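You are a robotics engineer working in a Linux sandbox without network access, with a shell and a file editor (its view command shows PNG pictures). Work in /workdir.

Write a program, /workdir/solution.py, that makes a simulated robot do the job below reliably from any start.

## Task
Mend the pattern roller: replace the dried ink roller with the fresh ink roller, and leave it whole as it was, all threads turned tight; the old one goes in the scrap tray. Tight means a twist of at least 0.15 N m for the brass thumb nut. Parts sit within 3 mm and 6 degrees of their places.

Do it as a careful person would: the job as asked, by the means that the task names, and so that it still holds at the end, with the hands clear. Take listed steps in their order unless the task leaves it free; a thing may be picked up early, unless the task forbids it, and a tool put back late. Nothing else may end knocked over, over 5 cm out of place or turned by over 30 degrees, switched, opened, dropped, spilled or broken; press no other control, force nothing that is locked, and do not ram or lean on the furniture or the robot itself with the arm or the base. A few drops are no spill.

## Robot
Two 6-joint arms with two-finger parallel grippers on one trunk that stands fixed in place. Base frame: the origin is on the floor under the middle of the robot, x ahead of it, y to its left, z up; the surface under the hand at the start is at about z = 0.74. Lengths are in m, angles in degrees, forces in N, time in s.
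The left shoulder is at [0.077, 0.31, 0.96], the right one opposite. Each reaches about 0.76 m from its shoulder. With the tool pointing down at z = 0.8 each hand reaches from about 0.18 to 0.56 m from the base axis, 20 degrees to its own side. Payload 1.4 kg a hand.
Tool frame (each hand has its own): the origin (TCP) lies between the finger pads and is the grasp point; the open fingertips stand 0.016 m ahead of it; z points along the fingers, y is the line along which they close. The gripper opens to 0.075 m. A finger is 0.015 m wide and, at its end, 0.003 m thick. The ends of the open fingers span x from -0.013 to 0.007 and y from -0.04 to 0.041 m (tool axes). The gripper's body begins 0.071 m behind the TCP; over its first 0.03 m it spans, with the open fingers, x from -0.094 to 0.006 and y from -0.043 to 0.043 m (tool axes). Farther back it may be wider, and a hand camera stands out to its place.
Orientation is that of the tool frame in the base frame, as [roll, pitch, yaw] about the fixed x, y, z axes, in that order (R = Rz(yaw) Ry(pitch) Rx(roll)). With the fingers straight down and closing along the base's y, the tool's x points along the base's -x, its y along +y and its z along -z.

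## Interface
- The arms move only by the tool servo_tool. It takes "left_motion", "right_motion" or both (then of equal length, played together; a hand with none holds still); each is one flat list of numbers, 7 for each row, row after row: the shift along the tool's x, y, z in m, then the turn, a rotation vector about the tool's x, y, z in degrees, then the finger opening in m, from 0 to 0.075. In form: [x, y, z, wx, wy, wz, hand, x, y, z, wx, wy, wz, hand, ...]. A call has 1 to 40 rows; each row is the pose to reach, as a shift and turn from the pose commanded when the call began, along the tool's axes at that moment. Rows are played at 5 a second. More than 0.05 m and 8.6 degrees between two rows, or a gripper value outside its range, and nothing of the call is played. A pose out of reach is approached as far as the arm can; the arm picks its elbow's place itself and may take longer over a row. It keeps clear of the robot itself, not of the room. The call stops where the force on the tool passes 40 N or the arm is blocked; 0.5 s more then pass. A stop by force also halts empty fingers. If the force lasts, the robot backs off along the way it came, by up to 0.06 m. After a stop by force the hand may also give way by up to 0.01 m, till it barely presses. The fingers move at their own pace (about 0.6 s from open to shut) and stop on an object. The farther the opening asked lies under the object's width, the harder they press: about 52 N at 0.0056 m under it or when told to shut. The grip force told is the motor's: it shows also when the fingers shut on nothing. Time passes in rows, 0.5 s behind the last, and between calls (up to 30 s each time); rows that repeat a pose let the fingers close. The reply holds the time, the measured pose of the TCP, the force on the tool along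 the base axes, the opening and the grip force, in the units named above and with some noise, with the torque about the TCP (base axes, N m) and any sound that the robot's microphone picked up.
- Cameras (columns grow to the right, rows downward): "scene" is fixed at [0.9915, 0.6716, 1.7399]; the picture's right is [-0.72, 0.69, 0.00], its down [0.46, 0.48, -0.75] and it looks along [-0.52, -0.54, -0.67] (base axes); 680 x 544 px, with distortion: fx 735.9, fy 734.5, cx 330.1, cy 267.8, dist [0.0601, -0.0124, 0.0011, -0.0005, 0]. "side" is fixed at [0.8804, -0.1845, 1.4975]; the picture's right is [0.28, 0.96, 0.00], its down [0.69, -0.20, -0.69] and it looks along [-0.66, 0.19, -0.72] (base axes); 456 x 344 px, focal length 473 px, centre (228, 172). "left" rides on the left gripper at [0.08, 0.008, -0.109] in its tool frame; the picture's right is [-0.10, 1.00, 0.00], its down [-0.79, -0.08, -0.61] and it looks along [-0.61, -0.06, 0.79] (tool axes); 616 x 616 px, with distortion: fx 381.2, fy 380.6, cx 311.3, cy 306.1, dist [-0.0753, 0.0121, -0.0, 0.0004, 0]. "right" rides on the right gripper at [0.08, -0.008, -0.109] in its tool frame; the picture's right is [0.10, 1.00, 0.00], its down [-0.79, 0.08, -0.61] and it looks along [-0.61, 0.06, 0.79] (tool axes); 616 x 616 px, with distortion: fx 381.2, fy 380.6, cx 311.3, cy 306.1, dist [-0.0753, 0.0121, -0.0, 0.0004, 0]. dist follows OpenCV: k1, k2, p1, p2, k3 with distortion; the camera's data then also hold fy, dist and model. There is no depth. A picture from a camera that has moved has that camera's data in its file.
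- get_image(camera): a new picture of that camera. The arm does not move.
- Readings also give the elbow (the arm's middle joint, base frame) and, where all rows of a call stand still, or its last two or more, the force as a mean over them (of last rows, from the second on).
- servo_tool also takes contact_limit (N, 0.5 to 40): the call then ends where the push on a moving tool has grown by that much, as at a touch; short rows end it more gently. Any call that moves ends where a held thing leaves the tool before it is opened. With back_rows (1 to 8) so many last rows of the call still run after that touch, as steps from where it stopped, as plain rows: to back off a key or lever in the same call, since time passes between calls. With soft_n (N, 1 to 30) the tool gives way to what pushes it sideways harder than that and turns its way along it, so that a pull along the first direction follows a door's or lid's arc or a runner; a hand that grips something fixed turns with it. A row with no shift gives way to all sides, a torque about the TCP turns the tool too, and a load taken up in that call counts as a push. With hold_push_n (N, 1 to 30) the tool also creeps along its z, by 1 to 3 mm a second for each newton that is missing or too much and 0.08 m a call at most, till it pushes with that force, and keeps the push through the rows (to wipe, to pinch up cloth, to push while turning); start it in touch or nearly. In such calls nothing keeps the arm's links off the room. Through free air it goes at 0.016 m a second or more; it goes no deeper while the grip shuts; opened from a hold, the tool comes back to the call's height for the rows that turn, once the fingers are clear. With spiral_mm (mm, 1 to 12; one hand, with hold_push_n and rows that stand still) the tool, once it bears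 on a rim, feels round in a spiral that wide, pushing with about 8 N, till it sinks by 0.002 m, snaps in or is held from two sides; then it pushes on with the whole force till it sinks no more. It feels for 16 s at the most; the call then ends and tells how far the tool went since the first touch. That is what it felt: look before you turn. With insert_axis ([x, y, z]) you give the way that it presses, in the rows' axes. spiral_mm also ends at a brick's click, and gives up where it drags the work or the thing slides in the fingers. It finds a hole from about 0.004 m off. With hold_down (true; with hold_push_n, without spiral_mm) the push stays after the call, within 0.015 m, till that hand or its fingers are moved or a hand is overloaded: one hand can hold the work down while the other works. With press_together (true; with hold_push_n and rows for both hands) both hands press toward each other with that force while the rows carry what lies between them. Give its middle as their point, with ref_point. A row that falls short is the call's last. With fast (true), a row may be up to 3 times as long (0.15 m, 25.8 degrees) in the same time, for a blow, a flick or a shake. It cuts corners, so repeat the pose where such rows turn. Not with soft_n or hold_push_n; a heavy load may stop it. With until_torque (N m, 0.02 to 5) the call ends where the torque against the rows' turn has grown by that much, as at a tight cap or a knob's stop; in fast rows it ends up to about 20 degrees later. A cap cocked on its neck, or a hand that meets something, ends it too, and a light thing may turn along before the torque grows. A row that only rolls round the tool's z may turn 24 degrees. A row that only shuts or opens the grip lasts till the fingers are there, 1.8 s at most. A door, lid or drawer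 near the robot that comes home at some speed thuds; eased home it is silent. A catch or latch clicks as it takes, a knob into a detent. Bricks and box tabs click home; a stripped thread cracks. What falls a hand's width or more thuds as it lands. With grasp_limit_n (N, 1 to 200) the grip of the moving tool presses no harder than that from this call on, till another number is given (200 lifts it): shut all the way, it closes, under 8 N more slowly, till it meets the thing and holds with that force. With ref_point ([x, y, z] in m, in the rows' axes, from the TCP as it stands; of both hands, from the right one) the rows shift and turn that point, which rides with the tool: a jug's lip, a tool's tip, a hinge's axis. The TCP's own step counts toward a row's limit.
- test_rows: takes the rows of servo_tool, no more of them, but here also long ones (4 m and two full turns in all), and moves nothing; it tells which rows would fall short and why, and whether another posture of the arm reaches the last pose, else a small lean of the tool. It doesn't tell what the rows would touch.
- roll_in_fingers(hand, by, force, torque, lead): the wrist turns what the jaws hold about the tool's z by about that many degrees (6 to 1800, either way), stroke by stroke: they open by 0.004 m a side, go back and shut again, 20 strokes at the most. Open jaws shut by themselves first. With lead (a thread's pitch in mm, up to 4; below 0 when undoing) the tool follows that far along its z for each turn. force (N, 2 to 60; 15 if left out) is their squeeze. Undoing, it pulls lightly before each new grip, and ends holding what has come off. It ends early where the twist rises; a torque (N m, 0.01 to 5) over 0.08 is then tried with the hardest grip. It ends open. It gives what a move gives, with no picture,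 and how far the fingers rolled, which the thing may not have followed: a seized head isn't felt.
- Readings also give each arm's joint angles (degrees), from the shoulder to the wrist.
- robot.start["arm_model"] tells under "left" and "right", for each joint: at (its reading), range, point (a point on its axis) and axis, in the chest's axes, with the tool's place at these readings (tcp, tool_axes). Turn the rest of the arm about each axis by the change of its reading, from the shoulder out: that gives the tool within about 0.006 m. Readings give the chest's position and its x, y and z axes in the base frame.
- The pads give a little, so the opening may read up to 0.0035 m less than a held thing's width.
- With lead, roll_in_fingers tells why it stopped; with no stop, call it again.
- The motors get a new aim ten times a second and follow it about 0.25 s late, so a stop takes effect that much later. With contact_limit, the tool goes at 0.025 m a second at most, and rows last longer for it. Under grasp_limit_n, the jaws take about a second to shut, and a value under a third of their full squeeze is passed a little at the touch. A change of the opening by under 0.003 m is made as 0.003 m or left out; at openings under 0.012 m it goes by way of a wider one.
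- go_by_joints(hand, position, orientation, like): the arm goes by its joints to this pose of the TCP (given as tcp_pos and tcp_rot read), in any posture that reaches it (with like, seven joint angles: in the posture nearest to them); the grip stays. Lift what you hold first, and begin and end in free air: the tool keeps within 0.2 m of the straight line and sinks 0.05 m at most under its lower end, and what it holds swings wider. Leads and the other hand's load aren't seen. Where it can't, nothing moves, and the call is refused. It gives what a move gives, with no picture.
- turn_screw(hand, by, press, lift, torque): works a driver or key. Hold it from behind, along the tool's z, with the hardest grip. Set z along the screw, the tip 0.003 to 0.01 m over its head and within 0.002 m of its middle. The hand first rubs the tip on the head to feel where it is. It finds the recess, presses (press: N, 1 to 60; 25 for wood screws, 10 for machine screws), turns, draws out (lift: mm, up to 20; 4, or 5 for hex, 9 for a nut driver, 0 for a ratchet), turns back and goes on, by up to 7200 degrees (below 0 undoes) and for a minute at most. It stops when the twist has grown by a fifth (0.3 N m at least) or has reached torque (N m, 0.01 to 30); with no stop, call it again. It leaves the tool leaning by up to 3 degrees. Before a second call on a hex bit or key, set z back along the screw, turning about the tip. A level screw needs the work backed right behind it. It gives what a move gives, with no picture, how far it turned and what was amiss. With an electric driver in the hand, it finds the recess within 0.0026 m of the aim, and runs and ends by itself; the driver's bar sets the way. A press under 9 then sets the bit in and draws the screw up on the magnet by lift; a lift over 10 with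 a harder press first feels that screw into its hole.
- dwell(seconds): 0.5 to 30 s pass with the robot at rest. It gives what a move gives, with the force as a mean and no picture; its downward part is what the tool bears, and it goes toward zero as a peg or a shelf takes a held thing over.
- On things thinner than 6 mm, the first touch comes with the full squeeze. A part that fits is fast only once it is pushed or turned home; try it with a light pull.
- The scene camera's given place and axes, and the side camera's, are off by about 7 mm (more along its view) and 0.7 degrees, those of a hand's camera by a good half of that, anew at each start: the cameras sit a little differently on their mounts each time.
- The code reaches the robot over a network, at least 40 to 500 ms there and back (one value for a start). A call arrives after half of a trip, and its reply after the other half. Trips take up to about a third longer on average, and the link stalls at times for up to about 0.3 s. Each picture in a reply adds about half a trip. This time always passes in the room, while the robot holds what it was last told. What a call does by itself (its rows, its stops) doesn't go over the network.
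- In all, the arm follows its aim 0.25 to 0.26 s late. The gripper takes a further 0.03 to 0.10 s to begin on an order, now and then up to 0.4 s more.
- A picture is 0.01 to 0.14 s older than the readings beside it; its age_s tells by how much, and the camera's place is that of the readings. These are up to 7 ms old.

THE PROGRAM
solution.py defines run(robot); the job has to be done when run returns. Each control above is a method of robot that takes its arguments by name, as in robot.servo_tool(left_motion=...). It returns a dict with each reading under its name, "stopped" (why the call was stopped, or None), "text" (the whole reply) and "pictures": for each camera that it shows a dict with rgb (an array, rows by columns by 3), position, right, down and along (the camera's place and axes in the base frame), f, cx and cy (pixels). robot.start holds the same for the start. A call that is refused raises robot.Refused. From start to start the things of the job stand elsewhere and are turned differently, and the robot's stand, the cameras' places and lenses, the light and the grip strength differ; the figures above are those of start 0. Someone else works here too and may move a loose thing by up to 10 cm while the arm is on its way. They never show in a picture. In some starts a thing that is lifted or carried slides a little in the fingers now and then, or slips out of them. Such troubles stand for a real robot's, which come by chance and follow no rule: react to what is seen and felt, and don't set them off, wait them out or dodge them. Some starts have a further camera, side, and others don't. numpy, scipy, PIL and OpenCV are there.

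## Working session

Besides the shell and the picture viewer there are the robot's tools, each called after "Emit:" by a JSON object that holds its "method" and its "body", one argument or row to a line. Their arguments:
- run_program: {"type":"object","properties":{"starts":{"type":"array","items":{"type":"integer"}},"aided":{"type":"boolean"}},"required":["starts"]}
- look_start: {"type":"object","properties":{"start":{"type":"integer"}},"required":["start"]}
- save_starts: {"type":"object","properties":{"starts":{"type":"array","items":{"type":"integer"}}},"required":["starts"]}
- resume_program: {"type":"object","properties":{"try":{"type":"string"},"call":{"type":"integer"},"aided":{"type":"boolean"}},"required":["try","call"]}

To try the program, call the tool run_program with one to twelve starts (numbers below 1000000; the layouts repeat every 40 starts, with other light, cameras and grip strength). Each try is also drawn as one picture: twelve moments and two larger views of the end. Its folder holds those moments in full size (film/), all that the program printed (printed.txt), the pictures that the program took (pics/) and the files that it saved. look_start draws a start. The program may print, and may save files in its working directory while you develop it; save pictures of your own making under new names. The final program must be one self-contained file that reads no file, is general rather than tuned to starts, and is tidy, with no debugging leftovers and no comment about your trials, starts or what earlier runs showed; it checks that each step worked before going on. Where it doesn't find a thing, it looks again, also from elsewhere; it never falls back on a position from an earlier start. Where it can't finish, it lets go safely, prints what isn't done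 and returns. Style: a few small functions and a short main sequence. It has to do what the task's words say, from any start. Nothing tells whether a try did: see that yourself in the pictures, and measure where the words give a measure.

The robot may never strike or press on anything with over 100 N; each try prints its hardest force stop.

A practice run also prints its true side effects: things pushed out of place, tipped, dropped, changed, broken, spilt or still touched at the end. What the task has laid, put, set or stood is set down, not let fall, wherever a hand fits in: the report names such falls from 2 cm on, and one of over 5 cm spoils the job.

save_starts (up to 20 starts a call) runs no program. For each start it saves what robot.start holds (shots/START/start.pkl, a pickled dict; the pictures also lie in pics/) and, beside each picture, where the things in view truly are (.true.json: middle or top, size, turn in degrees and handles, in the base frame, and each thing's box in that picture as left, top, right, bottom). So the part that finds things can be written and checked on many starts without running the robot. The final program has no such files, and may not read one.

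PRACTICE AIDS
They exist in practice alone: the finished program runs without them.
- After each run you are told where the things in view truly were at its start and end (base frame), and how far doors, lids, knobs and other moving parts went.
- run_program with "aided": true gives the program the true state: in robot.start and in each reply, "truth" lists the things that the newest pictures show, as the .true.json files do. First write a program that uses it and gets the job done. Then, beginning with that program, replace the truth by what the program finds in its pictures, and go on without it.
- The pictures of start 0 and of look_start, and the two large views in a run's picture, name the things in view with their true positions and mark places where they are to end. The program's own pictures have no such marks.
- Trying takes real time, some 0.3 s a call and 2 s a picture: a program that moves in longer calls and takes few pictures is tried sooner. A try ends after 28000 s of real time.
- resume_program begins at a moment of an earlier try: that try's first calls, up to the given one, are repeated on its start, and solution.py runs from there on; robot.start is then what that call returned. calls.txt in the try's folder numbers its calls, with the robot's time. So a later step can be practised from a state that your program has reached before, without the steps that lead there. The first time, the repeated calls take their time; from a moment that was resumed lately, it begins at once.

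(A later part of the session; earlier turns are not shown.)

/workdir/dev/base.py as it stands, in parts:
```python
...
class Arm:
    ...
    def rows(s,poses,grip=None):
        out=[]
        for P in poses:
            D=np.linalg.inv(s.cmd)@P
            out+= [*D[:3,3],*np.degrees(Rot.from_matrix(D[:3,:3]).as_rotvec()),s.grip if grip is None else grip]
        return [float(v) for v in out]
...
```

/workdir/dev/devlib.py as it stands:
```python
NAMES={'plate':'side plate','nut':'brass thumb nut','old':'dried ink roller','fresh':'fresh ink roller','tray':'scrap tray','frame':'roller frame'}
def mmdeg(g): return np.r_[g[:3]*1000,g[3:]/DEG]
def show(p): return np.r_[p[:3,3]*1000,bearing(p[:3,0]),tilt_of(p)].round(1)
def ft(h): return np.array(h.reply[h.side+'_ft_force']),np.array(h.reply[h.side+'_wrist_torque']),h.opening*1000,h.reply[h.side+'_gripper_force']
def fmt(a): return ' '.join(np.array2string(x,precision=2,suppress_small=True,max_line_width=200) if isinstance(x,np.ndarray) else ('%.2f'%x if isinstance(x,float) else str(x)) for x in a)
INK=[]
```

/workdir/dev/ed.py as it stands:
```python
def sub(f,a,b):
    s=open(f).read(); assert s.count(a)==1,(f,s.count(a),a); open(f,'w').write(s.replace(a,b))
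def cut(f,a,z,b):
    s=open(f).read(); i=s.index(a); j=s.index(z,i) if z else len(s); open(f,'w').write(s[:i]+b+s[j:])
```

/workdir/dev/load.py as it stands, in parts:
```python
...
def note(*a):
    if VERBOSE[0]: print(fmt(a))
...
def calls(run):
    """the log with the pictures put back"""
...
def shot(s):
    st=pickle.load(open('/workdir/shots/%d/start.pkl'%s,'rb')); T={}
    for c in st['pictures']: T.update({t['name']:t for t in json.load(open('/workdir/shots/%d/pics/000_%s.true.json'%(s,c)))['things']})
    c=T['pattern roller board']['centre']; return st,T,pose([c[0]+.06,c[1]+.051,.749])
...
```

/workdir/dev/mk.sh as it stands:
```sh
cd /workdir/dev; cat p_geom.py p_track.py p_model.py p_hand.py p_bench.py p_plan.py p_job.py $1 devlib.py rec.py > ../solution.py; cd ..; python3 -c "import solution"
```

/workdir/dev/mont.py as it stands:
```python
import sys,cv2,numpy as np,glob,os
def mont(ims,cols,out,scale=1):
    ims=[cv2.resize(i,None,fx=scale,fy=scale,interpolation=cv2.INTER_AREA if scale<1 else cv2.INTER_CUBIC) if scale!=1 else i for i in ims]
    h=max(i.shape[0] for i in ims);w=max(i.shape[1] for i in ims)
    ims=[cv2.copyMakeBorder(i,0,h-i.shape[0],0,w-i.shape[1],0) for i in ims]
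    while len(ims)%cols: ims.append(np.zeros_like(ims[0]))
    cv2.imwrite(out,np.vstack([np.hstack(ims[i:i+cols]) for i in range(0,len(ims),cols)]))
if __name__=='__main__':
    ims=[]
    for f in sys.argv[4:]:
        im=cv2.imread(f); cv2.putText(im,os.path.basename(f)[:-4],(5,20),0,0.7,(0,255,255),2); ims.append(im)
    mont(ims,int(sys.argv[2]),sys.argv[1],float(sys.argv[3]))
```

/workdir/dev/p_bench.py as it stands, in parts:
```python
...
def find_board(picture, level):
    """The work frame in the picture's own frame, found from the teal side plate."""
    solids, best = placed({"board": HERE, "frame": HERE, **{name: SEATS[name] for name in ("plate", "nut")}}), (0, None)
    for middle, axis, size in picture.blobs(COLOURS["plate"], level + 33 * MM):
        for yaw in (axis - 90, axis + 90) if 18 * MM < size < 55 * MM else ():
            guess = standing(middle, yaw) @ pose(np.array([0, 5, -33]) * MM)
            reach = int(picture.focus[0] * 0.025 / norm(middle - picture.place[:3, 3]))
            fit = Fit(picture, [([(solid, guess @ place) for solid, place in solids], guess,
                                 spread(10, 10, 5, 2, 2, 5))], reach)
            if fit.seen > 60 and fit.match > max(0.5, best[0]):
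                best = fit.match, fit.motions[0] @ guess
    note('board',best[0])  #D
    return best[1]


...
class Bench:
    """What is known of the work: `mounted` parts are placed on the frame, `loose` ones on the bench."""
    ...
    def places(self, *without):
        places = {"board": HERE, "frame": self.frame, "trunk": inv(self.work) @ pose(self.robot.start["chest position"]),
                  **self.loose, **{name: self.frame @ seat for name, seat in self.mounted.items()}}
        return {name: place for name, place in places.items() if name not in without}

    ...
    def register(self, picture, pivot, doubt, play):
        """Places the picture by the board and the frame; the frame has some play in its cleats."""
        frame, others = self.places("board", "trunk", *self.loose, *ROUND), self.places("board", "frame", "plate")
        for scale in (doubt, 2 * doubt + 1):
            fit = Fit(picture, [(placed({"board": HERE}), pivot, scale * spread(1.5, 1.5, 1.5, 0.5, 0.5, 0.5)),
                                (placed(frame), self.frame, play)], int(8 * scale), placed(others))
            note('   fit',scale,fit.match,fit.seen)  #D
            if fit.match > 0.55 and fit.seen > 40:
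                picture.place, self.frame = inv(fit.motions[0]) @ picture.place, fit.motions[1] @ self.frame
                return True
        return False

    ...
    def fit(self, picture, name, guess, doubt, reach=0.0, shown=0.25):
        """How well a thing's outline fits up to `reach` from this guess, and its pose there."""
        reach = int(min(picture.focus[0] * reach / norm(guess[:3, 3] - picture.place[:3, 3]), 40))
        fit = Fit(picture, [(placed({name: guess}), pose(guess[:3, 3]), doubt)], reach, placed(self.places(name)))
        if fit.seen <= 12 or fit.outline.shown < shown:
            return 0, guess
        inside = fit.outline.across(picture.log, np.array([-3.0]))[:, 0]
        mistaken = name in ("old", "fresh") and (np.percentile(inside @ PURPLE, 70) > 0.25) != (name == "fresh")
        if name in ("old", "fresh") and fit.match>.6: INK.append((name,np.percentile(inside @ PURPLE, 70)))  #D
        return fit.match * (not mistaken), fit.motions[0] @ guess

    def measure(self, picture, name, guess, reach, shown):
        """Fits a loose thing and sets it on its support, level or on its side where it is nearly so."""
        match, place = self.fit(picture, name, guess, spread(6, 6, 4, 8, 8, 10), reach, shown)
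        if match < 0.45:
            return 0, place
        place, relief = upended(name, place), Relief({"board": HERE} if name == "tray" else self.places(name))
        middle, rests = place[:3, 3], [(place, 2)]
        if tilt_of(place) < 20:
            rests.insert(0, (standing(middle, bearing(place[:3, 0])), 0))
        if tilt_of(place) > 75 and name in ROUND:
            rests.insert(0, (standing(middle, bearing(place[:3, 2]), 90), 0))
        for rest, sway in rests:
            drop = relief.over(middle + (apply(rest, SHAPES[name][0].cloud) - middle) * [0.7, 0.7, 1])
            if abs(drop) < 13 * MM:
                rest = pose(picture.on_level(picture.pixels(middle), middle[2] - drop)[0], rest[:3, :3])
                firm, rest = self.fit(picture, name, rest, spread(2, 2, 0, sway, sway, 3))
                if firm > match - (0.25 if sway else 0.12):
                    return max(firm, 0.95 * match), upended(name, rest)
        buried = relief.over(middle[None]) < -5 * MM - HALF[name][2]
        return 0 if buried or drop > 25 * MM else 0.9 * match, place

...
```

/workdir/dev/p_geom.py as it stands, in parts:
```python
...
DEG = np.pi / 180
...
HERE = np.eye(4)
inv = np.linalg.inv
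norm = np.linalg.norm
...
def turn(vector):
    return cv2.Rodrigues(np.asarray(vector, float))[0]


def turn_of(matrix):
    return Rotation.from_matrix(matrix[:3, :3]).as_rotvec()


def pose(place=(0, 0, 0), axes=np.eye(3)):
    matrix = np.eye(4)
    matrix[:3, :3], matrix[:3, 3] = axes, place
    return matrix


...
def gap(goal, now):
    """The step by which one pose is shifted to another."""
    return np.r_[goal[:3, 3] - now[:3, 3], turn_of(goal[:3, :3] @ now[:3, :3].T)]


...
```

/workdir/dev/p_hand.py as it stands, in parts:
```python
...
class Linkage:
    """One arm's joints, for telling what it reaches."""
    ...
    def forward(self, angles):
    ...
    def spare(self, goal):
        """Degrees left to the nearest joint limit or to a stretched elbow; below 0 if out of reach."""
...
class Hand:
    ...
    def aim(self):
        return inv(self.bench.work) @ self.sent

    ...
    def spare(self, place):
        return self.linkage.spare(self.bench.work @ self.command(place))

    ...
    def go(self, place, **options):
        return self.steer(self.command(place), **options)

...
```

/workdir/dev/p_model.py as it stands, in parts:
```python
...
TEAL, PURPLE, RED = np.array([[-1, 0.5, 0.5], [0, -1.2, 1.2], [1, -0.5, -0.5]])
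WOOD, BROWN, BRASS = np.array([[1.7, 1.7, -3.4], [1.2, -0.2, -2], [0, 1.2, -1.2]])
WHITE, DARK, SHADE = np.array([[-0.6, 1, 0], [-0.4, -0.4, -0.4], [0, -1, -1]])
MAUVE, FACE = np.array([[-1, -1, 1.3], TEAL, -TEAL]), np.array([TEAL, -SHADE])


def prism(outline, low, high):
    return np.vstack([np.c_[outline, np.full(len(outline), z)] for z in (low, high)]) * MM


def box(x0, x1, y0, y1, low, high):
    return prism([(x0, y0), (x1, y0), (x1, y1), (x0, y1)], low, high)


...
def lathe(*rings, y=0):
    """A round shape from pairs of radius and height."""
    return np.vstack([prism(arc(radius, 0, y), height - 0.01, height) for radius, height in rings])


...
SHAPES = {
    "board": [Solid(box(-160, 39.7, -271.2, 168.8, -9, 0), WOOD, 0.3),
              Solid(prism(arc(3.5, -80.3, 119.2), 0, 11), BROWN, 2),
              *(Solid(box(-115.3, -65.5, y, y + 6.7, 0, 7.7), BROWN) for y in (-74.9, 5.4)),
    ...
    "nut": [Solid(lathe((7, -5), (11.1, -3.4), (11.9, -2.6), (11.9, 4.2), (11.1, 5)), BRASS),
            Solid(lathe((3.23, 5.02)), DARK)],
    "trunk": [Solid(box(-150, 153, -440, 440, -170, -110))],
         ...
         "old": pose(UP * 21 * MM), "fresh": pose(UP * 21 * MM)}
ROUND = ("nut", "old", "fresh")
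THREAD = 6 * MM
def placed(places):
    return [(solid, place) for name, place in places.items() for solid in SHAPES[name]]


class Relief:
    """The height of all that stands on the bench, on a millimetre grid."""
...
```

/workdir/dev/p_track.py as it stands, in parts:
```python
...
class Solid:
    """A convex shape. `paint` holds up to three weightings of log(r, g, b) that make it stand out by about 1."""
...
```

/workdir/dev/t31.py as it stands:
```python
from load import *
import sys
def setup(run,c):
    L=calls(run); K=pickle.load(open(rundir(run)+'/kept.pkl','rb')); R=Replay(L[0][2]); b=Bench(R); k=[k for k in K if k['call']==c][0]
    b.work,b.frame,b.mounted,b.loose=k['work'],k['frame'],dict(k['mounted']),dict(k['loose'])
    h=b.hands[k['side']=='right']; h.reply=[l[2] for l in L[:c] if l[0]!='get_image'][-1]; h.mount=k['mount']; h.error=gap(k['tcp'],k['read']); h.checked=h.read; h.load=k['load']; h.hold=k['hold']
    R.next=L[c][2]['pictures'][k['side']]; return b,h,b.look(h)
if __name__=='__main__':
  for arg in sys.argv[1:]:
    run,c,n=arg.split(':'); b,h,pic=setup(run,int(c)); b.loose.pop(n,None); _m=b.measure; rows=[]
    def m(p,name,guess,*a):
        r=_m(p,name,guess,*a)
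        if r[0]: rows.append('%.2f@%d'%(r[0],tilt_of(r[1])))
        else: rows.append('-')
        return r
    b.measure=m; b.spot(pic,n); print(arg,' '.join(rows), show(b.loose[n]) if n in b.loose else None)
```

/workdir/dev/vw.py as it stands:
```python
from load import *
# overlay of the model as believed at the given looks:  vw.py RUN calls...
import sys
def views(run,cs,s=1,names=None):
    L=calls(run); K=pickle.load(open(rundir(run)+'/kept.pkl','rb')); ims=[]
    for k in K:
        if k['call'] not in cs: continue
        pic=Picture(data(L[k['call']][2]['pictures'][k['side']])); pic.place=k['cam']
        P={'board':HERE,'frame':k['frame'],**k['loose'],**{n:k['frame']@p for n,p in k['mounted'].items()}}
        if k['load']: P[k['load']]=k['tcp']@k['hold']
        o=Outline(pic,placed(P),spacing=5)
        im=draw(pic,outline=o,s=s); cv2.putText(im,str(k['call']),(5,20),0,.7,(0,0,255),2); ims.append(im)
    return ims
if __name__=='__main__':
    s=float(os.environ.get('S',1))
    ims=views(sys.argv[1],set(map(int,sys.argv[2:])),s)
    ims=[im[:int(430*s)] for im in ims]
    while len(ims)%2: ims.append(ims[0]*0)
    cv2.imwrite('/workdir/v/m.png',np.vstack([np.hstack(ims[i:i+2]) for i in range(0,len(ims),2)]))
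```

```bash
cd /workdir/dev && cat > t36.py <<'E'
from load import *
import sys
def rd(r,s): return pose(r[s+'_tcp_pos'],Rotation.from_euler('xyz',r[s+'_tcp_rot'],degrees=True).as_matrix())
rowsall=[]
for d in sorted(glob.glob('/workdir/runs/01[3-8]*')):
    if not os.path.exists(d+'/log.pkl'): continue
    L=pickle.load(open(d+'/log.pkl','rb')); aim={s:rd(L[0][2],s) for s in('left','right')}; lk={s:Linkage(L[0][2],s) for s in aim}; ok={s:True for s in aim}
    for c,(n,kw,r) in enumerate(L):
        if n!='servo_tool' or not isinstance(r,dict): continue
        s='left' if 'left_motion' in kw else 'right'; rows=np.reshape(kw[s+'_motion'],(-1,7)); a0=aim[s]
        aim[s]=a0@pose(rows[-1,:3],turn(rows[-1,3:6]*DEG))
        short=[v for k,v in r.items() if k=='stopped' and v or 'out of reach' in k]
        lag=mmdeg(gap(rd(r,s),aim[s])); J=np.array(r[s+'_joint angles']); rowsall.append(J*[1,1,1,1,1,1,1 if s=='left' else -1])
        if (not short and (norm(lag[:3])>11 or norm(lag[3:])>4) and len(rows)>2 and norm(rows[-1]-rows[-2])<1e-9) or any('short by' in x for x in short): print(os.path.basename(d),c,s,lag.round(0),J.round(0),'spare %.1f'%lk[s].spare(aim[s]),[x[:90] for x in short if 'short by' in x])
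        if short: aim[s]=rd(r,s)
J=np.array(rowsall); print(J.min(0),J.max(0))
print('ext',J[(abs(J[:,6])>95)&(J[:,4]>70)][::12].round(0))
E
python3 t36.py | cut -c1-230 | head -60
```

```text
016_start23 202 left [ 12. -43.  -2.  -0.   1.  -8.] [ 65. -10.   0. 153.  19. 117.  58.] spare 16.6 ["row 13 (row 13: the arm would meet the robot's body; short by 0.01 m and 2.0 degrees)"]
016_start23 203 left [ 13. -42.   9.  -0.   1.  -8.] [ 65. -10.   0. 153.  19. 117.  58.] spare 14.6 ["row 2 (row 2: the arm would meet the robot's body; short by 0.012 m and 2.0 degrees)"]
017_start15 237 left [ -8.  -7. -49.   6.  17. -87.] [ 25.  62.   0.  43.  87.  99. -34.] spare 13.5 ['row 17 (row 17: joint 4 at its end (1 is at the shoulder); short by 0.004 m and 4.0 degree']
017_start23 242 left [ -7. -28.   1.  17.   8.  48.] [ 49. -19.   0. 141.  45.  91.  10.] spare 25.1 ["row 11 (row 11: the arm would meet the robot's body; short by 0.004 m and 7.0 degrees)"]
017_start23 243 left [ -6. -28.  10.  16.   8.  48.] [ 49. -19.   0. 141.  45.  91.  10.] spare 23.4 ["row 2 (row 2: the arm would meet the robot's body; short by 0.002 m and 3.0 degrees)"]
017_start23 263 left [-0. -0. 66. -0. -0. -0.] [ 34.  21.   0. 119.  64.  72.  32.] spare 38.1 ["row 5 (row 5: the arm would meet the robot's body; short by 0.008 m and 0.0 degrees)"]
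017_start23 283 left [ -6. -29.   1.  16.   8.  48.] [ 49. -19.   0. 141.  44.  91.  10.] spare 24.7 ["row 11 (row 11: the arm would meet the robot's body; short by 0.004 m and 7.0 degrees)"]
017_start23 284 left [ -5. -29.   9.  16.   8.  47.] [ 49. -19.   0. 141.  44.  91.  10.] spare 23.0 ["row 2 (row 2: the arm would meet the robot's body; short by 0.002 m and 4.0 degrees)"]
017_start23 288 left [ -4. -27.   1.  17.   8.  48.] [ 50. -19.   0. 141.  45.  91.  10.] spare 25.0 ["row 3 (row 3: the arm would meet the robot's body; short by 0.004 m and 7.0 degrees)"]
017_start23 289 left [ -4. -27.  10.  17.   8.  48.] [ 50. -19.   0. 141.  45.  91.  10.] spare 23.2 ["row 2 (row 2: the arm would meet the robot's body; short by 0.003 m and 4.0 degrees)"]
017_start23 308 left [-0.  1. 70.  0. -0. -1.] [ 34.  20.   0. 119.  65.  72.  32.] spare 38.5 ["row 5 (row 5: the arm would meet the robot's body; short by 0.007 m and 0.0 degrees)"]
017_start23 310 left [-4.  0. 77.  0.  1. -0.] [ 34.  20.   0. 119.  65.  72.  32.] spare 40.0 ["row 3 (row 3: the arm would meet the robot's body; short by 0.003 m and 0.0 degrees)"]
018_start53 283 left [ 27. -18.   0.  -4.  -7.   0.] [  35.   71.    0.   28.   77.   71. -111.] spare 1.4 []
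018_start53 284 left [ 28. -20.   1.  -4.  -7.   0.] [  35.   72.    0.   28.   76.   71. -111.] spare 1.6 []
018_start53 286 left [ 29. -32.   0. -10.  -8.   6.] [  35.   75.    0.   26.   73.   69. -116.] spare -1.0 ['row 4 (row 4: joint 4 at its end (1 is at the shoulder); short by 0.005 m and 3.0 degrees)']
018_start53 346 right [ 9. -5. -3. -0. -1. -1.] [ 40.  61.   0.  46.  55. 108.  66.] spare 11.0 []
018_start53 350 right [11. -5. -3. -0. -0. -1.] [ 40.  64.   0.  44.  54. 108.  66.] spare 11.0 []
018_start53 351 right [10. -6. -5. -1. -0. -1.] [ 40.  64.   0.  44.  54. 108.  66.] spare 11.2 []
018_start53 352 right [ 9. -7. -7. -1. -0. -1.] [ 40.  63.   0.  46.  54. 108.  66.] spare 11.3 []
018_start53 353 right [10. -6. -4. -0. -0. -1.] [ 40.  63.   0.  45.  54. 108.  66.] spare 11.0 []
018_start53 356 right [10. -4. -4. -0. -0. -1.] [ 41.  64.   0.  34.  63. 108.  66.] spare 7.2 []
018_start53 406 left [ 64.  -6.  26. -21.  12. 124.] [28. 70.  0. 18. 77. 86. 12.] spare 14.3 ['row 19 (row 19: joint 4 at its end (1 is at the shoulder); short by 0.002 m and 4.0 degree']
018_start53 409 left [ 2. -1. 15. -1. -2. -0.] [ 35.  45.   0.  54.  67. 103.  34.] spare 13.5 []
018_start53 413 left [ 3. -3. 13. -1. -3.  0.] [ 31.  34.   0.  72.  58. 102.  30.] spare 22.9 []
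018_start53 416 right [10. -6. -4. -1. -1. -1.] [29. 41.  0. 66. 60. 92. 26.] spare 21.1 []
018_start53 419 right [12. -9. -8. -1. -0. -2.] [ 40.  36.   0. 101.   4.  87. -16.] spare 38.6 []
018_start53 420 right [12. -9. -5. -1. -0. -2.] [ 40.  37.   0. 102.   1.  87. -16.] spare 39.1 []
018_start53 424 left [ 4. -3. 18. -2. -3. -0.] [ 36.  47.   0.  49.  68. 103.  36.] spare 11.5 []
018_start53 428 left [ 3. -2. 13. -1. -2.  0.] [ 31.  34.   0.  72.  58. 102.  30.] spare 22.9 []
018_start53 431 right [10. -6. -4. -1. -1. -1.] [29. 41.  0. 66. 61. 92. 26.] spare 21.1 []
018_start53 434 right [12. -8. -7. -1. -0. -1.] [ 41.  44.   0.  80.  29.  91. -17.] spare 28.3 []
018_start53 435 right [12. -9. -5. -1. -0. -1.] [ 41.  46.   0.  81.  27.  91. -17.] spare 29.0 []
018_start53 439 left [ 5. -3. 19. -2. -3. -0.] [ 36.  47.   0.  49.  69. 103.  36.] spare 11.6 []
018_start53 443 left [ 4. -3. 14. -1. -3.  0.] [ 31.  35.   0.  71.  59. 102.  30.] spare 22.9 []
018_start53 446 left [ 8. -5. 14. -1. -3.  0.] [ 37.  28.   0. 112.   0.  89. -31.] spare 43.7 []
018_start53 448 left [ 5. -3. 18. -1. -3. -1.] [ 36.  44.   0.  56.  66. 103.  34.] spare 15.0 []
018_start53 452 left [ 3. -2. 14. -1. -2.  0.] [ 31.  34.   0.  72.  58. 102.  30.] spare 22.9 []
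018_start53 455 right [ 9. -6. -4. -1. -1. -1.] [25. 47.  0. 55. 75. 92. 83.] spare 13.2 []
018_start53 461 left [ 7. -6. 17. -2. -3. -0.] [ 34.  40.   0.  86.  27. 103.  22.] spare 30.5 []
018_start53 464 left [ 4. -2. 15. -1. -3. -0.] [26. 48.  0. 49. 76. 94. 87.] spare 10.3 []
018_start53 468 left [ 5. -3. 13. -1. -3.  1.] [22. 46.  0. 55. 72. 91. 54.] spare 13.9 []
018_start53 471 right [11. -6. -5. -1. -0. -1.] [31. 46.  0. 62. 61. 96. 28.] spare 19.8 []
018_start53 475 left [ 9. -6. 17. -2. -3. -0.] [ 33.  48.   0.  72.  42. 102.  42.] spare 23.2 []
018_start53 477 left [10. -5. 18. -2. -3. -0.] [ 33.  50.   0.  73.  39. 102.  42.] spare 24.1 []
018_start53 479 left [11. -6. 18. -2. -3. -0.] [ 33.  52.   0.  74.  36. 102.  42.] spare 24.7 []
018_start53 481 left [12. -7. 18. -2. -3. -0.] [ 33.  53.   0.  74.  37. 102.  42.] spare 24.8 []
018_start53 482 left [13. -8. 19. -2. -3. -0.] [ 33.  53.   0.  74.  37. 102.  42.] spare 24.8 []
018_start53 483 left [ 15. -10.  19.  -2.  -3.  -0.] [ 33.  53.   0.  74.  37. 102.  42.] spare 24.9 []
018_start53 484 left [ 16. -11.  19.  -3.  -4.  -0.] [ 33.  54.   0.  74.  37. 102.  42.] spare 25.0 []
018_start53 485 left [ 15. -15.  19.  -3.  -4.  -0.] [ 33.  54.   0.  74.  37. 101.  42.] spare 25.0 []
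018_start61 352 right [-4. -7. -5. -1.  1. -0.] [ 33.  78.   0.  15.  60. 101.  18.] spare -1.0 ['row 23 (row 23: the arm is stretched; short by 0.005 m and 0.0 degrees)']
[ -34.2  -27.1    0.    15.1  -18.8   53.5 -117. ] [ 66.   77.5   0.  152.7  87.4 126.6 106.3]
ext [[  35.   64.    0.   42.   77.  104.  105.]
 [  35.   64.    0.   42.   77.  103.  105.]
 [  35.   64.    0.   42.   78.  103.  105.]
 [  35.   64.    0.   44.   76.  104.  105.]
 [  35.   63.    0.   45.   75.  104.  105.]
 [  35.   63.    0.   45.   75.  104.  105.]
 [  35.   63.    0.   45.   74.  104.  105.]
 [  35.   63.    0.   46.   74.  104.  106.]
```

```bash
cd /workdir && ls runs/018_start53/pics | awk -F_ '$1>=300 && $1<=345' | grep -v json | tr '\n' ' '; python3 - <<'E'
import sys; sys.path.insert(0,'dev')
from load import *
L=calls('018_start53')
ims=[cv2.imread(L[c][2]['pictures']['scene']['file']) for c in (281,288)]
cv2.imwrite('v/m.png',np.hstack(ims))
E
```

```text
303_left.png 304_scene.png 306_left.png 307_scene.png 311_right.png 313_right.png 314_scene.png 318_left.png 319_scene.png 323_left.png 326_scene.png 331_right.png 334_right.png 335_scene.png 338_right.png 339_scene.png 344_left.png 
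```

View /workdir/v/m.png

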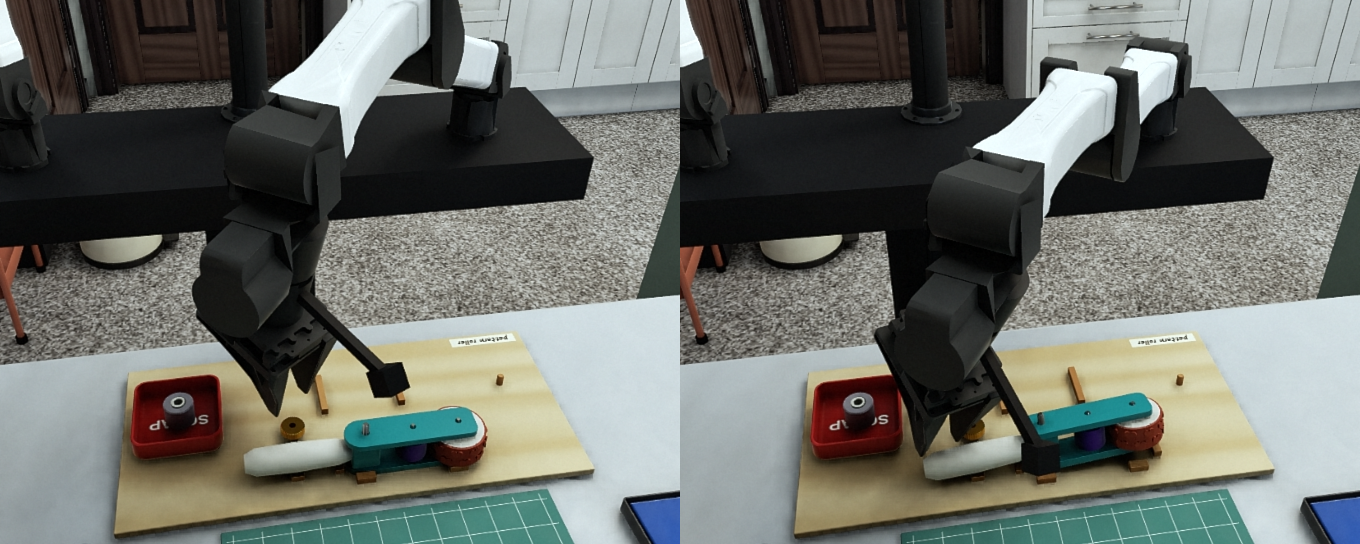

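```bash
cd /workdir/dev && cat > x_wrist.py <<'E'


def run(robot):
    bench = Bench(robot)
    for hand in bench.hands:
        for roll in (0, -105, 105):
            for side in (64, 76, 104, 116):
                for pitch in (62, 85, 62):
                    goal = inv(bench.work) @ hand.linkage.forward(np.radians([0, 10, 80, pitch, side, roll]))[0]
                    ok = hand.go(goal, speed=0.15, rest=3)
                    if pitch == 85 or not ok:
                        note(hand.side, roll, side, pitch, ok, np.array(hand.reply[hand.side + '_joint angles']), mmdeg(gap(hand.read, goal)).round(0), (bench.work @ goal)[:3, 3], *ft(hand)[:2])
        hand.go(hand.home)
E
python3 - <<'E'
from load import *
st=shot(0)[0]; l=Linkage(st,'left')
for p in (62,85):
    for s in (64,116): print(l.forward(np.radians([0,10,80,p,s,0]))[0][:3,3])
E
sh mk.sh x_wrist.py
```

```text
[0.44 0.23 1.06]
[0.44 0.37 1.06]
[0.35 0.23 1.05]
[0.35 0.37 1.05]
```

Emit:
{"method": "run_program", "body": {
  "starts": [53],
  "aided": true
}}

```text
start 53: the program ran to its end; ended at 169 s after 74 calls; force stops 0; side effects: none; picture: runs/019_start53/film.png
truly, at the start (base frame, m): stamp wheel middle [0.52, 0.145, 0.77], turned -90.0 degrees; fresh ink roller middle [0.464, 0.053, 0.762], turned 66.0 degrees; side plate middle [0.52, 0.099, 0.788], turned -90.0 degrees; brass thumb nut middle [0.52, 0.057, 0.796], turned -90.0 degrees; dried ink roller middle [0.52, 0.101, 0.77], turned -90.0 degrees; roller scrap top [0.445, -0.115, 0.753], turned -90.0 degrees; scrap tray middle [0.445, -0.115, 0.761], turned -90.0 degrees; pattern roller board middle [0.46, 0.05, 0.75], turned -90.0 degrees; roller frame middle [0.52, 0.053, 0.775], turned -90.0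 degrees; word stamp middle [0.62, -0.18, 0.777], turned -90.0 degrees; word stamp middle [0.62, -0.28, 0.777], turned -90.0 degrees; chipboard tag middle [0.594, -0.42, 0.8], turned -90.0 degrees
truly, at the end (base frame, m): stamp wheel middle [0.52, 0.145, 0.77], turned -90.0 degrees; fresh ink roller middle [0.464, 0.053, 0.762], turned 66.0 degrees; side plate middle [0.52, 0.099, 0.788], turned -90.0 degrees; brass thumb nut middle [0.52, 0.057, 0.796], turned -90.0 degrees; dried ink roller middle [0.52, 0.101, 0.77], turned -90.0 degrees; roller scrap top [0.445, -0.115, 0.753], turned -90.0 degrees; chipboard tag middle [0.594, -0.42, 0.8], turned -90.0 degrees; chipboard tag middle [0.616, -0.42, 0.8], turned -90.0 degrees; chipboard tag middle [0.638, -0.42, 0.8], turned -90.0 degrees; chipboard tag middle [0.665, -0.42, 0.8], turned -90.0 degrees; tag rack middle [0.63, -0.42, 0.759], turned -90.0 degrees; word stamp middle [0.62, -0.28, 0.777], turned -90.0 degrees; ink pad middle [0.67, 0.33, 0.748], turned -90.0 degrees; ink pad middle [0.67, 0.47, 0.748], turned -90.0 degrees; word stamp middle [0.62, -0.18, 0.777], turned -90.0 degrees; flat card middle [0.697, -0.59, 0.8], turned 0.0 degrees
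```

```bash
cd /workdir && cut -c1-190 runs/019_start53/notes.txt
```

```text
  2   5s left 0 64 85 True [-0.1 10.3  0.  79.6 84.8 64.2  0. ] [ 3.  1.  0.  0. -0.  0.] [0.35 0.23 1.05] [0.9 0.8 1.8] [-0.01 -0.02 -0.01]
  5  12s left 0 76 85 True [ 0.1 10.   0.  79.9 85.  76.2  0. ] [ 0. -0.  0.  0. -0. -0.] [0.35 0.26 1.04] [1.5 0.2 0.6] [0.02 0.02 0.  ]
  8  20s left 0 104 85 True [ -0.2   9.9   0.   80.4  84.4 104.   -0.1] [ 1.  1. -1.  0. -0.  0.] [0.35 0.34 1.04] [-0.5  0.7 -0.8] [-0.01 -0.01 -0.02]
 11  27s left 0 116 85 True [  0.   10.    0.   80.   84.9 115.9  -0.1] [ 0.  0. -0. -0.  0.  0.] [0.35 0.37 1.05] [ 0.6  0.9 -0.1] [-0.03 -0.03 -0.05]
 14  39s left -105 64 85 True [   0.1    9.7    0.    80.6   84.3   64.2 -104.7] [ 0.  0. -1.  0. -0.  0.] [0.4  0.27 1.04] [1.2 0.  0.6] [-0.01 -0.02 -0.03]
 17  46s left -105 76 85 True [   0.1   10.1    0.    79.9   84.7   76.1 -105.1] [ 2. -0. -0.  0. -0. -0.] [0.4  0.3  1.04] [-1.9  0.1 -2. ] [-0.02  0.01  0.03]
 20  54s left -105 104 85 True [   0.    10.1    0.    79.8   85.1  104.  -105.1] [ 0.  1.  1.  0. -0.  0.] [0.4  0.38 1.06] [-0.1  0.4 -0.8] [-0.02  0.02  0.01]
 23  60s left -105 116 85 True [   0.2    9.9    0.    80.    84.8  116.  -105. ] [ 1. -1.  1.  0. -0. -0.] [0.4  0.41 1.08] [ 2.3 -0.3  0.8] [ 0.04  0.03 -0.01]
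 25  66s    short ['row 10 (row 10: joint 4 at its end (1 is at the shoulder); short by 0.007 m and 6.0 degrees)'] [-3.3  0.9 -3.3] [-0.01 -0.23 -0.02] 74.90 0.10
 25  66s left 105 64 62 False [  5.4  28.9   0.   52.2  84.8 124.  -79. ] [ 11. 200.  -0. -59.  -8. 160.] [0.48 0.19 1.1 ] [-3.3  0.9 -3.3] [-0.01 -0.23 -0.02]
 26  67s    short ['row 4 (row 4: joint 4 at its end (1 is at the shoulder); short by 0.005 m and 3.0 degrees)'] [-2.1  1.1 -2.9] [ 0.   -0.21 -0.02] 74.90 0.10
 26  67s left 105 64 85 False [  5.7  28.9   0.   53.2  84.9 124.5 -77.4] [ 86. 199.  24. -26. -12. 171.] [0.4  0.19 1.08] [-2.1  1.1 -2.9] [ 0.   -0.21 -0.02]
 27  69s    short ['row 3 (row 3: joint 4 at its end (1 is at the shoulder); short by 0.003 m and 2.0 degrees)'] [0.8 0.9 0.4] [-0.02 -0.19 -0.08] 74.90 0.00
 27  69s left 105 64 62 False [  5.9  29.1   0.   53.2  84.9 125.1 -76.2] [  8. 199.  -5. -60. -10. 161.] [0.48 0.19 1.1 ] [0.8 0.9 0.4] [-0.02 -0.19 -0.08]
 28  70s    short ['row 3 (row 3: joint 4 at its end (1 is at the shoulder); short by 0.003 m and 2.0 degrees)'] [0.4 0.  0.1] [-0.04 -0.19 -0.04] 74.90 0.00
 28  70s left 105 76 62 False [  5.9  29.1   0.   53.6  84.9 125.1 -75. ] [ -3. 169.  11. -60. -28. 158.] [0.49 0.22 1.09] [0.4 0.  0.1] [-0.04 -0.19 -0.04]
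 29  72s    short ['row 4 (row 4: joint 4 at its end (1 is at the shoulder); short by 0.004 m and 3.0 degrees)'] [0.8 0.6 0.1] [-0.03 -0.19  0.01] 74.90 0.10
 29  72s left 105 76 85 False [  6.   29.3   0.   54.   84.9 125.6 -73.8] [ 81. 169.  38. -28. -31. 172.] [0.4  0.22 1.06] [0.8 0.6 0.1] [-0.03 -0.19  0.01]
 30  73s    short ['row 3 (row 3: joint 4 at its end (1 is at the shoulder); short by 0.003 m and 2.0 degrees)'] [0.  0.4 0.9] [-0.02 -0.19 -0.04] 74.90 0.10
 30  73s left 105 76 62 False [  5.9  29.4   0.   54.5  84.9 125.6 -72.5] [ -5. 170.   5. -61. -30. 160.] [0.49 0.22 1.09] [0.  0.4 0.9] [-0.02 -0.19 -0.04]
 31  74s    short ['row 3 (row 3: joint 4 at its end (1 is at the shoulder); short by 0.003 m and 2.0 degrees)'] [-1.  -0.1 -0.4] [-0.02 -0.17 -0.04] 74.90 0.10
 31  74s left 105 104 62 False [  6.   29.3   0.   55.   84.9 125.6 -71.9] [-17.  89.  22. -56. -69. 146.] [0.5  0.3  1.07] [-1.  -0.1 -0.4] [-0.02 -0.17 -0.04]
 32  76s    short ['row 4 (row 4: joint 4 at its end (1 is at the shoulder); short by 0.003 m and 3.0 degrees)'] [ 3.8 -0.3  1. ] [-0.04 -0.18 -0.01] 74.90 0.10
 32  76s left 105 104 85 False [  5.8  29.5   0.   55.5  84.9 125.6 -70.6] [  75.   90.   50.   26.   73. -161.] [0.4  0.3  1.04] [ 3.8 -0.3  1. ] [-0.04 -0.18 -0.01]
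 33  78s    short ['row 4 (row 4: joint 4 at its end (1 is at the shoulder); short by 0.004 m and 4.0 degrees)'] [ 0.   0.3 -1.2] [-0.04 -0.19 -0.02] 74.90 0.10
 33  78s left 105 104 62 False [  5.7  29.9   0.   55.1  84.9 125.6 -69.4] [-17.  90.  17. -57. -70. 148.] [0.5  0.3  1.07] [ 0.   0.3 -1.2] [-0.04 -0.19 -0.02]
 34  79s    short ['row 4 (row 4: joint 4 at its end (1 is at the shoulder); short by 0.004 m and 4.0 degrees)'] [ 1.8  0.3 -0.6] [ 0.01 -0.19 -0.04] 74.90 0.10
 34  79s left 105 116 62 False [  5.7  30.    0.   55.5  84.9 125.6 -67.8] [-18.  55.  10. -53. -87. 140.] [0.49 0.33 1.07] [ 1.8  0.3 -0.6] [ 0.01 -0.19 -0.04]
 35  81s    short ['row 4 (row 4: joint 4 at its end (1 is at the shoulder); short by 0.003 m and 4.0 degrees)'] [ 4.7 -0.8  1.3] [ 0.02 -0.17  0.  ] 74.90 0.10
 35  81s left 105 116 85 False [  5.4  29.9   0.   56.4  84.9 125.4 -67. ] [  71.   57.   39.   23.   88. -149.] [0.4  0.33 1.04] [ 4.7 -0.8  1.3] [ 0.02 -0.17  0.  ]
 36  83s    short ['row 4 (row 4: joint 4 at its end (1 is at the shoulder); short by 0.004 m and 4.0 degrees)'] [1.1 0.3 0.2] [ 0.01 -0.23 -0.02] 74.90 0.10
 36  83s left 105 116 62 False [  5.2  30.3   0.   56.2  84.9 125.4 -65.5] [-20.  57.   5. -53. -88. 142.] [0.49 0.33 1.07] [1.1 0.3 0.2] [ 0.01 -0.23 -0.02]
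 37  84s    short ['row 3 (row 3: joint 4 at its end (1 is at the shoulder); short by 0.005 m and 2.0 degrees)'] [5. 0. 1.] [ 0.01 -0.18 -0.02] 74.90 0.20
 39  90s right 0 64 85 True [ 0.   9.9  0.  80.1 84.7 64.2  0.1] [ 1. -0.  0. -0. -0. -0.] [ 0.35 -0.23  1.05] [1.9 1.1 0.9] [-0.02 -0.01 -0.03]
 42  97s right 0 76 85 True [ 0.1 10.2  0.  79.9 84.8 76.1  0.1] [ 2.  1. -0. -0. -0.  0.] [ 0.35 -0.26  1.04] [-0.3 -0.6 -1.5] [0.   0.   0.01]
 45 105s right 0 104 85 True [  0.    9.8   0.   80.2  84.6 103.9   0.1] [ 1.  0.  0.  0. -0. -0.] [ 0.35 -0.34  1.04] [1.4 0.  0.7] [ 0.   -0.03 -0.04]
 48 112s right 0 116 85 True [ -0.1   9.9   0.   80.1  84.7 115.8   0. ] [ 1.  0.  0.  0. -0. -0.] [ 0.35 -0.37  1.05] [ 0.8 -1.3  0.4] [0.   0.   0.01]
 51 123s right -105 64 85 True [   0.1    9.8    0.    80.1   84.8   64.1 -104.8] [ 1.  0.  1. -0. -0. -0.] [ 0.4  -0.27  1.04] [ 0.   0.5 -0.1] [-0.02  0.    0.03]
 54 131s right -105 76 85 True [   0.     9.9    0.    80.3   84.6   76.  -105. ] [ 1. -0. -1. -0. -0. -0.] [ 0.4  -0.3   1.04] [2.1 0.2 0.7] [0.03 0.01 0.01]
 57 138s right -105 104 85 True [   0.     9.8    0.    80.7   84.3  103.9 -104.8] [ 0.  0. -2.  0. -0. -0.] [ 0.4  -0.38  1.06] [-0.3 -0.4 -1.2] [ 0.02 -0.02  0.03]
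 60 145s right -105 116 85 True [   0.2   10.     0.    79.8   85.3  115.8 -104.9] [0. 1. 1. 0. 0. 0.] [ 0.4  -0.41  1.08] [-1.   0.3  1.3] [ 0.01  0.   -0.02]
 62 150s    short ['row 10 (row 10: joint 4 at its end (1 is at the shoulder); short by 0.008 m and 6.0 degrees)'] [-2.  -0.5 -1.6] [ 0.   -0.04  0.03] 74.90 0.10
 62 150s right 105 64 62 False [  5.4  28.6   0.   52.6  87.5 124.1 -79.2] [   1. -201.   -1.   55.   -9. -161.] [ 0.48 -0.19  1.1 ] [-2.  -0.5 -1.6] [ 0.   -0.04  0.03]
 63 152s    short ['row 4 (row 4: joint 4 at its end (1 is at the shoulder); short by 0.004 m and 3.0 degrees)'] [2.8 0.8 2.3] [ 0.01 -0.02  0.  ] 74.90 0.00
 63 152s right 105 64 85 False [  5.7  28.6   0.   53.5  87.5 124.6 -77.5] [  76. -200.   23.   22.  -12. -171.] [ 0.4  -0.19  1.08] [2.8 0.8 2.3] [ 0.01 -0.02  0.  ]
 64 153s    short ['row 3 (row 3: joint 4 at its end (1 is at the shoulder); short by 0.003 m and 2.0 degrees)'] [-0.1  0.  -0.1] [ 0.04 -0.01  0.06] 74.90 0.10
 64 153s right 105 64 62 False [  6.   28.7   0.   53.8  87.5 124.9 -75.8] [  -2. -198.   -6.   56.  -10. -163.] [ 0.48 -0.19  1.1 ] [-0.1  0.  -0.1] [ 0.04 -0.01  0.06]
 65 154s    short ['row 3 (row 3: joint 4 at its end (1 is at the shoulder); short by 0.003 m and 2.0 degrees)'] [-3.1 -0.9 -2. ] [0.01 0.   0.01] 74.90 0.10
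 65 154s right 105 76 62 False [  5.9  29.    0.   53.3  88.1 124.8 -75.1] [ -12. -169.   11.   56.  -28. -159.] [ 0.49 -0.22  1.09] [-3.1 -0.9 -2. ] [0.01 0.   0.01]
 66 156s    short ['row 4 (row 4: joint 4 at its end (1 is at the shoulder); short by 0.004 m and 3.0 degrees)'] [ 2.6 -0.7  1.1] [0.04 0.04 0.02] 74.90 0.00
 66 156s right 105 76 85 False [  6.   29.1   0.   54.2  87.8 125.3 -73.6] [  71. -169.   37.   24.  -31. -172.] [ 0.4  -0.22  1.06] [ 2.6 -0.7  1.1] [0.04 0.04 0.02]
 67 157s    short ['row 3 (row 3: joint 4 at its end (1 is at the shoulder); short by 0.003 m and 2.0 degrees)'] [1.2 0.6 1.8] [0.02 0.02 0.02] 74.90 0.10
 67 157s right 105 76 62 False [  6.   29.1   0.   54.5  87.8 125.3 -72.7] [ -15. -169.    5.   56.  -29. -161.] [ 0.49 -0.22  1.09] [1.2 0.6 1.8] [0.02 0.02 0.02]
 68 159s    short ['row 4 (row 4: joint 4 at its end (1 is at the shoulder); short by 0.004 m and 4.0 degrees)'] [3.8 1.2 1.6] [0.02 0.03 0.01] 74.90 0.00
 68 159s right 105 104 62 False [  5.8  29.1   0.   55.5  87.2 125.3 -71.7] [ -26.  -90.   19.   53.  -68. -146.] [ 0.5  -0.3   1.07] [3.8 1.2 1.6] [0.02 0.03 0.01]
 69 161s    short ['row 4 (row 4: joint 4 at its end (1 is at the shoulder); short by 0.003 m and 3.0 degrees)'] [-0.1 -0.6 -0.1] [-0.04  0.    0.05] 74.90 0.10
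 69 161s right 105 104 85 False [  5.8  29.5   0.   54.8  87.8 125.3 -69.9] [ 66. -89.  51. -23.  73. 162.] [ 0.4  -0.3   1.04] [-0.1 -0.6 -0.1] [-0.04  0.    0.05]
 70 162s    short ['row 4 (row 4: joint 4 at its end (1 is at the shoulder); short by 0.004 m and 4.0 degrees)'] [-0.7 -0.1 -0.3] [0.02 0.04 0.03] 74.90 0.10
 70 162s right 105 104 62 False [  5.6  29.8   0.   55.   87.9 125.3 -69. ] [ -27.  -91.   16.   53.  -70. -149.] [ 0.5  -0.3   1.07] [-0.7 -0.1 -0.3] [0.02 0.04 0.03]
 71 164s    short ['row 4 (row 4: joint 4 at its end (1 is at the shoulder); short by 0.004 m and 4.0 degrees)'] [-0.1  0.6  0.6] [0.   0.01 0.01] 74.90 0.10
 71 164s right 105 116 62 False [  5.5  29.7   0.   55.5  87.5 125.1 -68. ] [ -27.  -56.   11.   50.  -86. -140.] [ 0.49 -0.33  1.07] [-0.1  0.6  0.6] [0.   0.01 0.01]
 72 165s    short ['row 4 (row 4: joint 4 at its end (1 is at the shoulder); short by 0.003 m and 4.0 degrees)'] [2.7 0.7 1.3] [-0.01  0.04 -0.01] 74.90 0.00
 72 165s right 105 116 85 False [  5.4  29.9   0.   55.7  87.9 124.9 -66.3] [ 62. -56.  40. -20.  88. 150.] [ 0.4  -0.33  1.04] [2.7 0.7 1.3] [-0.01  0.04 -0.01]
 73 167s    short ['row 4 (row 4: joint 4 at its end (1 is at the shoulder); short by 0.004 m and 4.0 degrees)'] [1.3 0.8 2. ] [0. 0. 0.] 74.90 0.10
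 73 167s right 105 116 62 False [  5.1  30.1   0.   56.2  87.7 124.8 -65.2] [ -30.  -57.    4.   49.  -87. -143.] [ 0.49 -0.33  1.07] [1.3 0.8 2. ] [0. 0. 0.]
 74 168s    short ['row 3 (row 3: joint 4 at its end (1 is at the shoulder); short by 0.006 m and 3.0 degrees)'] [3.7 1.1 2.2] [-0.05  0.01  0.03] 74.90 0.00
 74 168s real time 162.31
```

```bash
cd /workdir/dev && python3 - <<'E'
from ed import *
sub('p_model.py','''    "board": [Solid(box(-160, 39.7, -271.2, 168.8, -9, 0), WOOD, 0.3),
              Solid(prism(''','''    "board": [Solid(box(-160, 39.7, -271.2, 168.8, -9, 0), WOOD, 0.3)],
    "stops": [Solid(prism(''')
sub('p_model.py','''            Solid(lathe((3.23, 5.02)), DARK)],''','''            Solid(lathe((11.3, 5.02)), SHEEN, 0.5), *(Solid(lathe((3.23, z)), DARK) for z in (-5.02, 5.03))],''')
sub('p_model.py','''MAUVE, FACE = np.array([[-1, -1, 1.3], TEAL, -TEAL]), np.array([TEAL, -SHADE])''','''MAUVE, FACE = np.array([[-1, -1, 1.3], TEAL, -TEAL]), np.array([TEAL, -SHADE])
SHEEN = np.array([BRASS, DARK, [-2.5, 2.5, 0]])''')
sub('p_model.py','''ROUND = ("nut", "old", "fresh")''','''FIXED = {"board": HERE, "stops": HERE}
ROUND = ("nut", "old", "fresh")''')
sub('p_bench.py','''placed({"board": HERE, "frame": HERE, **{name''','''placed({**FIXED, "frame": HERE, **{name''')
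sub('p_bench.py','''        places = {"board": HERE, "frame": self.frame,''','''        places = {**FIXED, "frame": self.frame,''')
sub('p_bench.py','''self.places("board", "trunk", *self.loose, *ROUND), self.places("board", "frame", "plate")''','''self.places(*FIXED, "trunk", *self.loose, *ROUND), self.places(*FIXED, "frame", "plate")''')
sub('p_bench.py','''[(placed({"board": HERE}), pivot,''','''[(placed(FIXED), pivot,''')
sub('p_bench.py','''doubt)], reach, placed(self.places(name)))''','''doubt)], reach,
                  placed(self.places(name, "board")))''')
sub('p_bench.py','''Relief({"board": HERE} if name''','''Relief(FIXED if name''')
sub('p_bench.py','''            if fit.match > 0.55 and fit.seen > 40:''','''            if fit.match > 0.55 and fit.seen > 40 and norm(turn_of(fit.motions[0])) < 7 * DEG:''')
sub('vw.py',"P={'board':HERE,","P={**FIXED,")
E
grep -n '"board"' p_*.py | cut -c1-160; python3 t31.py 018_start53:{135,256,258,260,265,268,273,275,280,285}:nut 018_start61:{141,312,317}:nut
```

```text
p_bench.py:91:                  placed(self.places(name, "board")))
p_model.py:44:    "board": [Solid(box(-160, 39.7, -271.2, 168.8, -9, 0), WOOD, 0.3)],
p_model.py:71:FIXED = {"board": HERE, "stops": HERE}
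018_start53:135:nut 0.89@0 0.73@67 0.71@67 0.61@66 - 0.53@72 0.60@65 [ -47.5 -106.7    5.    12.     0. ]
018_start53:256:nut 0.89@0 0.76@82 0.78@83 0.53@77 - 0.49@68 0.62@83 - - - - - - - - - - - - - - [ -47.5 -106.7    5.    13.5    0. ]
018_start53:258:nut 0.93@0 0.74@84 0.74@84 0.74@84 - - - - - - - - - - [ -47.4 -106.9    5.    16.     0. ]
018_start53:260:nut 0.85@0 0.76@72 0.75@73 0.76@72 - - 0.45@89 - - - - - - - - - - - - - - [ -47.4 -106.9    5.    23.6    0. ]
018_start53:265:nut 0.89@0 0.70@72 0.72@71 0.57@71 0.57@67 0.60@56 0.56@65 - - - - - - - [ -47.5 -106.7    5.    22.3    0. ]
018_start53:268:nut 0.91@0 0.73@62 0.69@63 0.56@68 - 0.55@62 0.56@66 [ -47.4 -106.7    5.     6.5    0. ]
018_start53:273:nut 0.85@0 0.76@82 0.77@82 0.75@82 - - - - - - - - 0.70@47 - - - - - - - - [ -47.3 -106.9    5.    58.     0. ]
018_start53:275:nut 0.95@0 0.74@66 0.72@66 0.74@66 - - - - - - - - - - - - - - - - - - - - - - - - [ -47.4 -107.     5.    60.3    0. ]
018_start53:280:nut 0.86@0 0.63@77 0.65@80 0.66@80 - - 0.44@71 0.86@0 - - - - - - [ -47.4 -106.8    5.  -170.3    0. ]
018_start53:285:nut 0.84@0 0.69@88 0.71@88 0.70@89 - - 0.50@73 0.84@0 - - - - - - [ -47.4 -106.9    5.  -176.9    0. ]
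018_start61:141:nut 0.84@0 0.64@81 0.60@75 - 0.56@73 0.62@89 0.63@78 - - 0.50@77 0.52@70 0.43@69 - - [ 61.7 -41.9  -4.  -44.4   0. ]
018_start61:312:nut - - - - - - - None
018_start61:317:nut 0.92@0 0.78@84 - - - - - - - - - - - - [ 59.3 -42.7  -4.  -11.1   0. ]
```

```bash
cd /workdir/dev && python3 - <<'E'
from ed import *
sub('p_model.py','''Solid(lathe((11.3, 5.02)), SHEEN, 0.5), *(Solid(lathe((3.23, z)), DARK) for z in (-5.02, 5.03))],''','''*(Solid(lathe((3.23, z)), DARK) for z in (-5.02, 5.02))],''')
sub('p_model.py','''
SHEEN = np.array([BRASS, DARK, [-2.5, 2.5, 0]])''','')
E
python3 t31.py 018_start53:{135,256,258,260,265,268,273,275,280,285}:nut 018_start61:{141,312,317}:nut
```

```text
018_start53:135:nut 0.88@0 0.70@66 0.67@67 0.56@69 - 0.48@89 0.63@67 [ -47.6 -106.7    5.   -12.1    0. ]
018_start53:256:nut 0.92@0 0.74@83 0.73@83 0.48@76 - - 0.72@83 - - - - - - - - - - - - - - [ -47.5 -106.7    5.     6.7    0. ]
018_start53:258:nut 0.95@0 0.72@84 0.71@84 0.71@84 - - 0.71@84 - - - - - - - [ -47.4 -106.9    5.    21.8    0. ]
018_start53:260:nut 0.98@0 0.71@73 0.70@73 0.70@74 - - - - - - - - - - - - - - - - - [ -47.4 -106.9    5.    22.3    0. ]
018_start53:265:nut 0.84@0 0.68@72 0.65@73 0.54@71 0.54@66 0.57@64 0.57@70 - - - - - - - [ -47.5 -106.8    5.    20.7    0. ]
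018_start53:268:nut 0.88@0 0.69@63 0.69@64 0.58@67 - 0.49@77 0.65@66 [ -47.4 -106.8    5.     3.4    0. ]
018_start53:273:nut 0.99@0 0.73@82 0.72@82 0.73@82 - - - - - - - - 0.48@51 - - - - - - - - [ -47.3 -106.9    5.    58.6    0. ]
018_start53:275:nut 1.00@0 0.56@71 0.71@66 0.73@66 - - - - - - - - - - - - - - - - - - - - - - - - [ -47.4 -107.     5.    53.3    0. ]
018_start53:280:nut 0.98@0 0.69@73 0.71@73 0.72@73 - - - 0.99@0 - - - - - - [ -47.4 -106.8    5.  -175.3    0. ]
018_start53:285:nut 0.99@0 0.73@87 0.76@89 0.49@89 - - 0.53@77 0.46@22 - 0.44@71 - - - - [ -47.4 -106.9    5.  -164.6    0. ]
018_start61:141:nut 0.78@0 0.60@81 0.47@89 - 0.59@78 0.65@89 0.60@78 - - 0.47@89 0.57@72 0.44@78 - - [ 61.6 -41.8  -4.  169.    0. ]
018_start61:312:nut - - - - - - - None
018_start61:317:nut 0.94@0 0.66@89 0.60@89 - - - 0.47@89 - - - - - - - [ 59.3 -42.7  -4.    9.    0. ]
```

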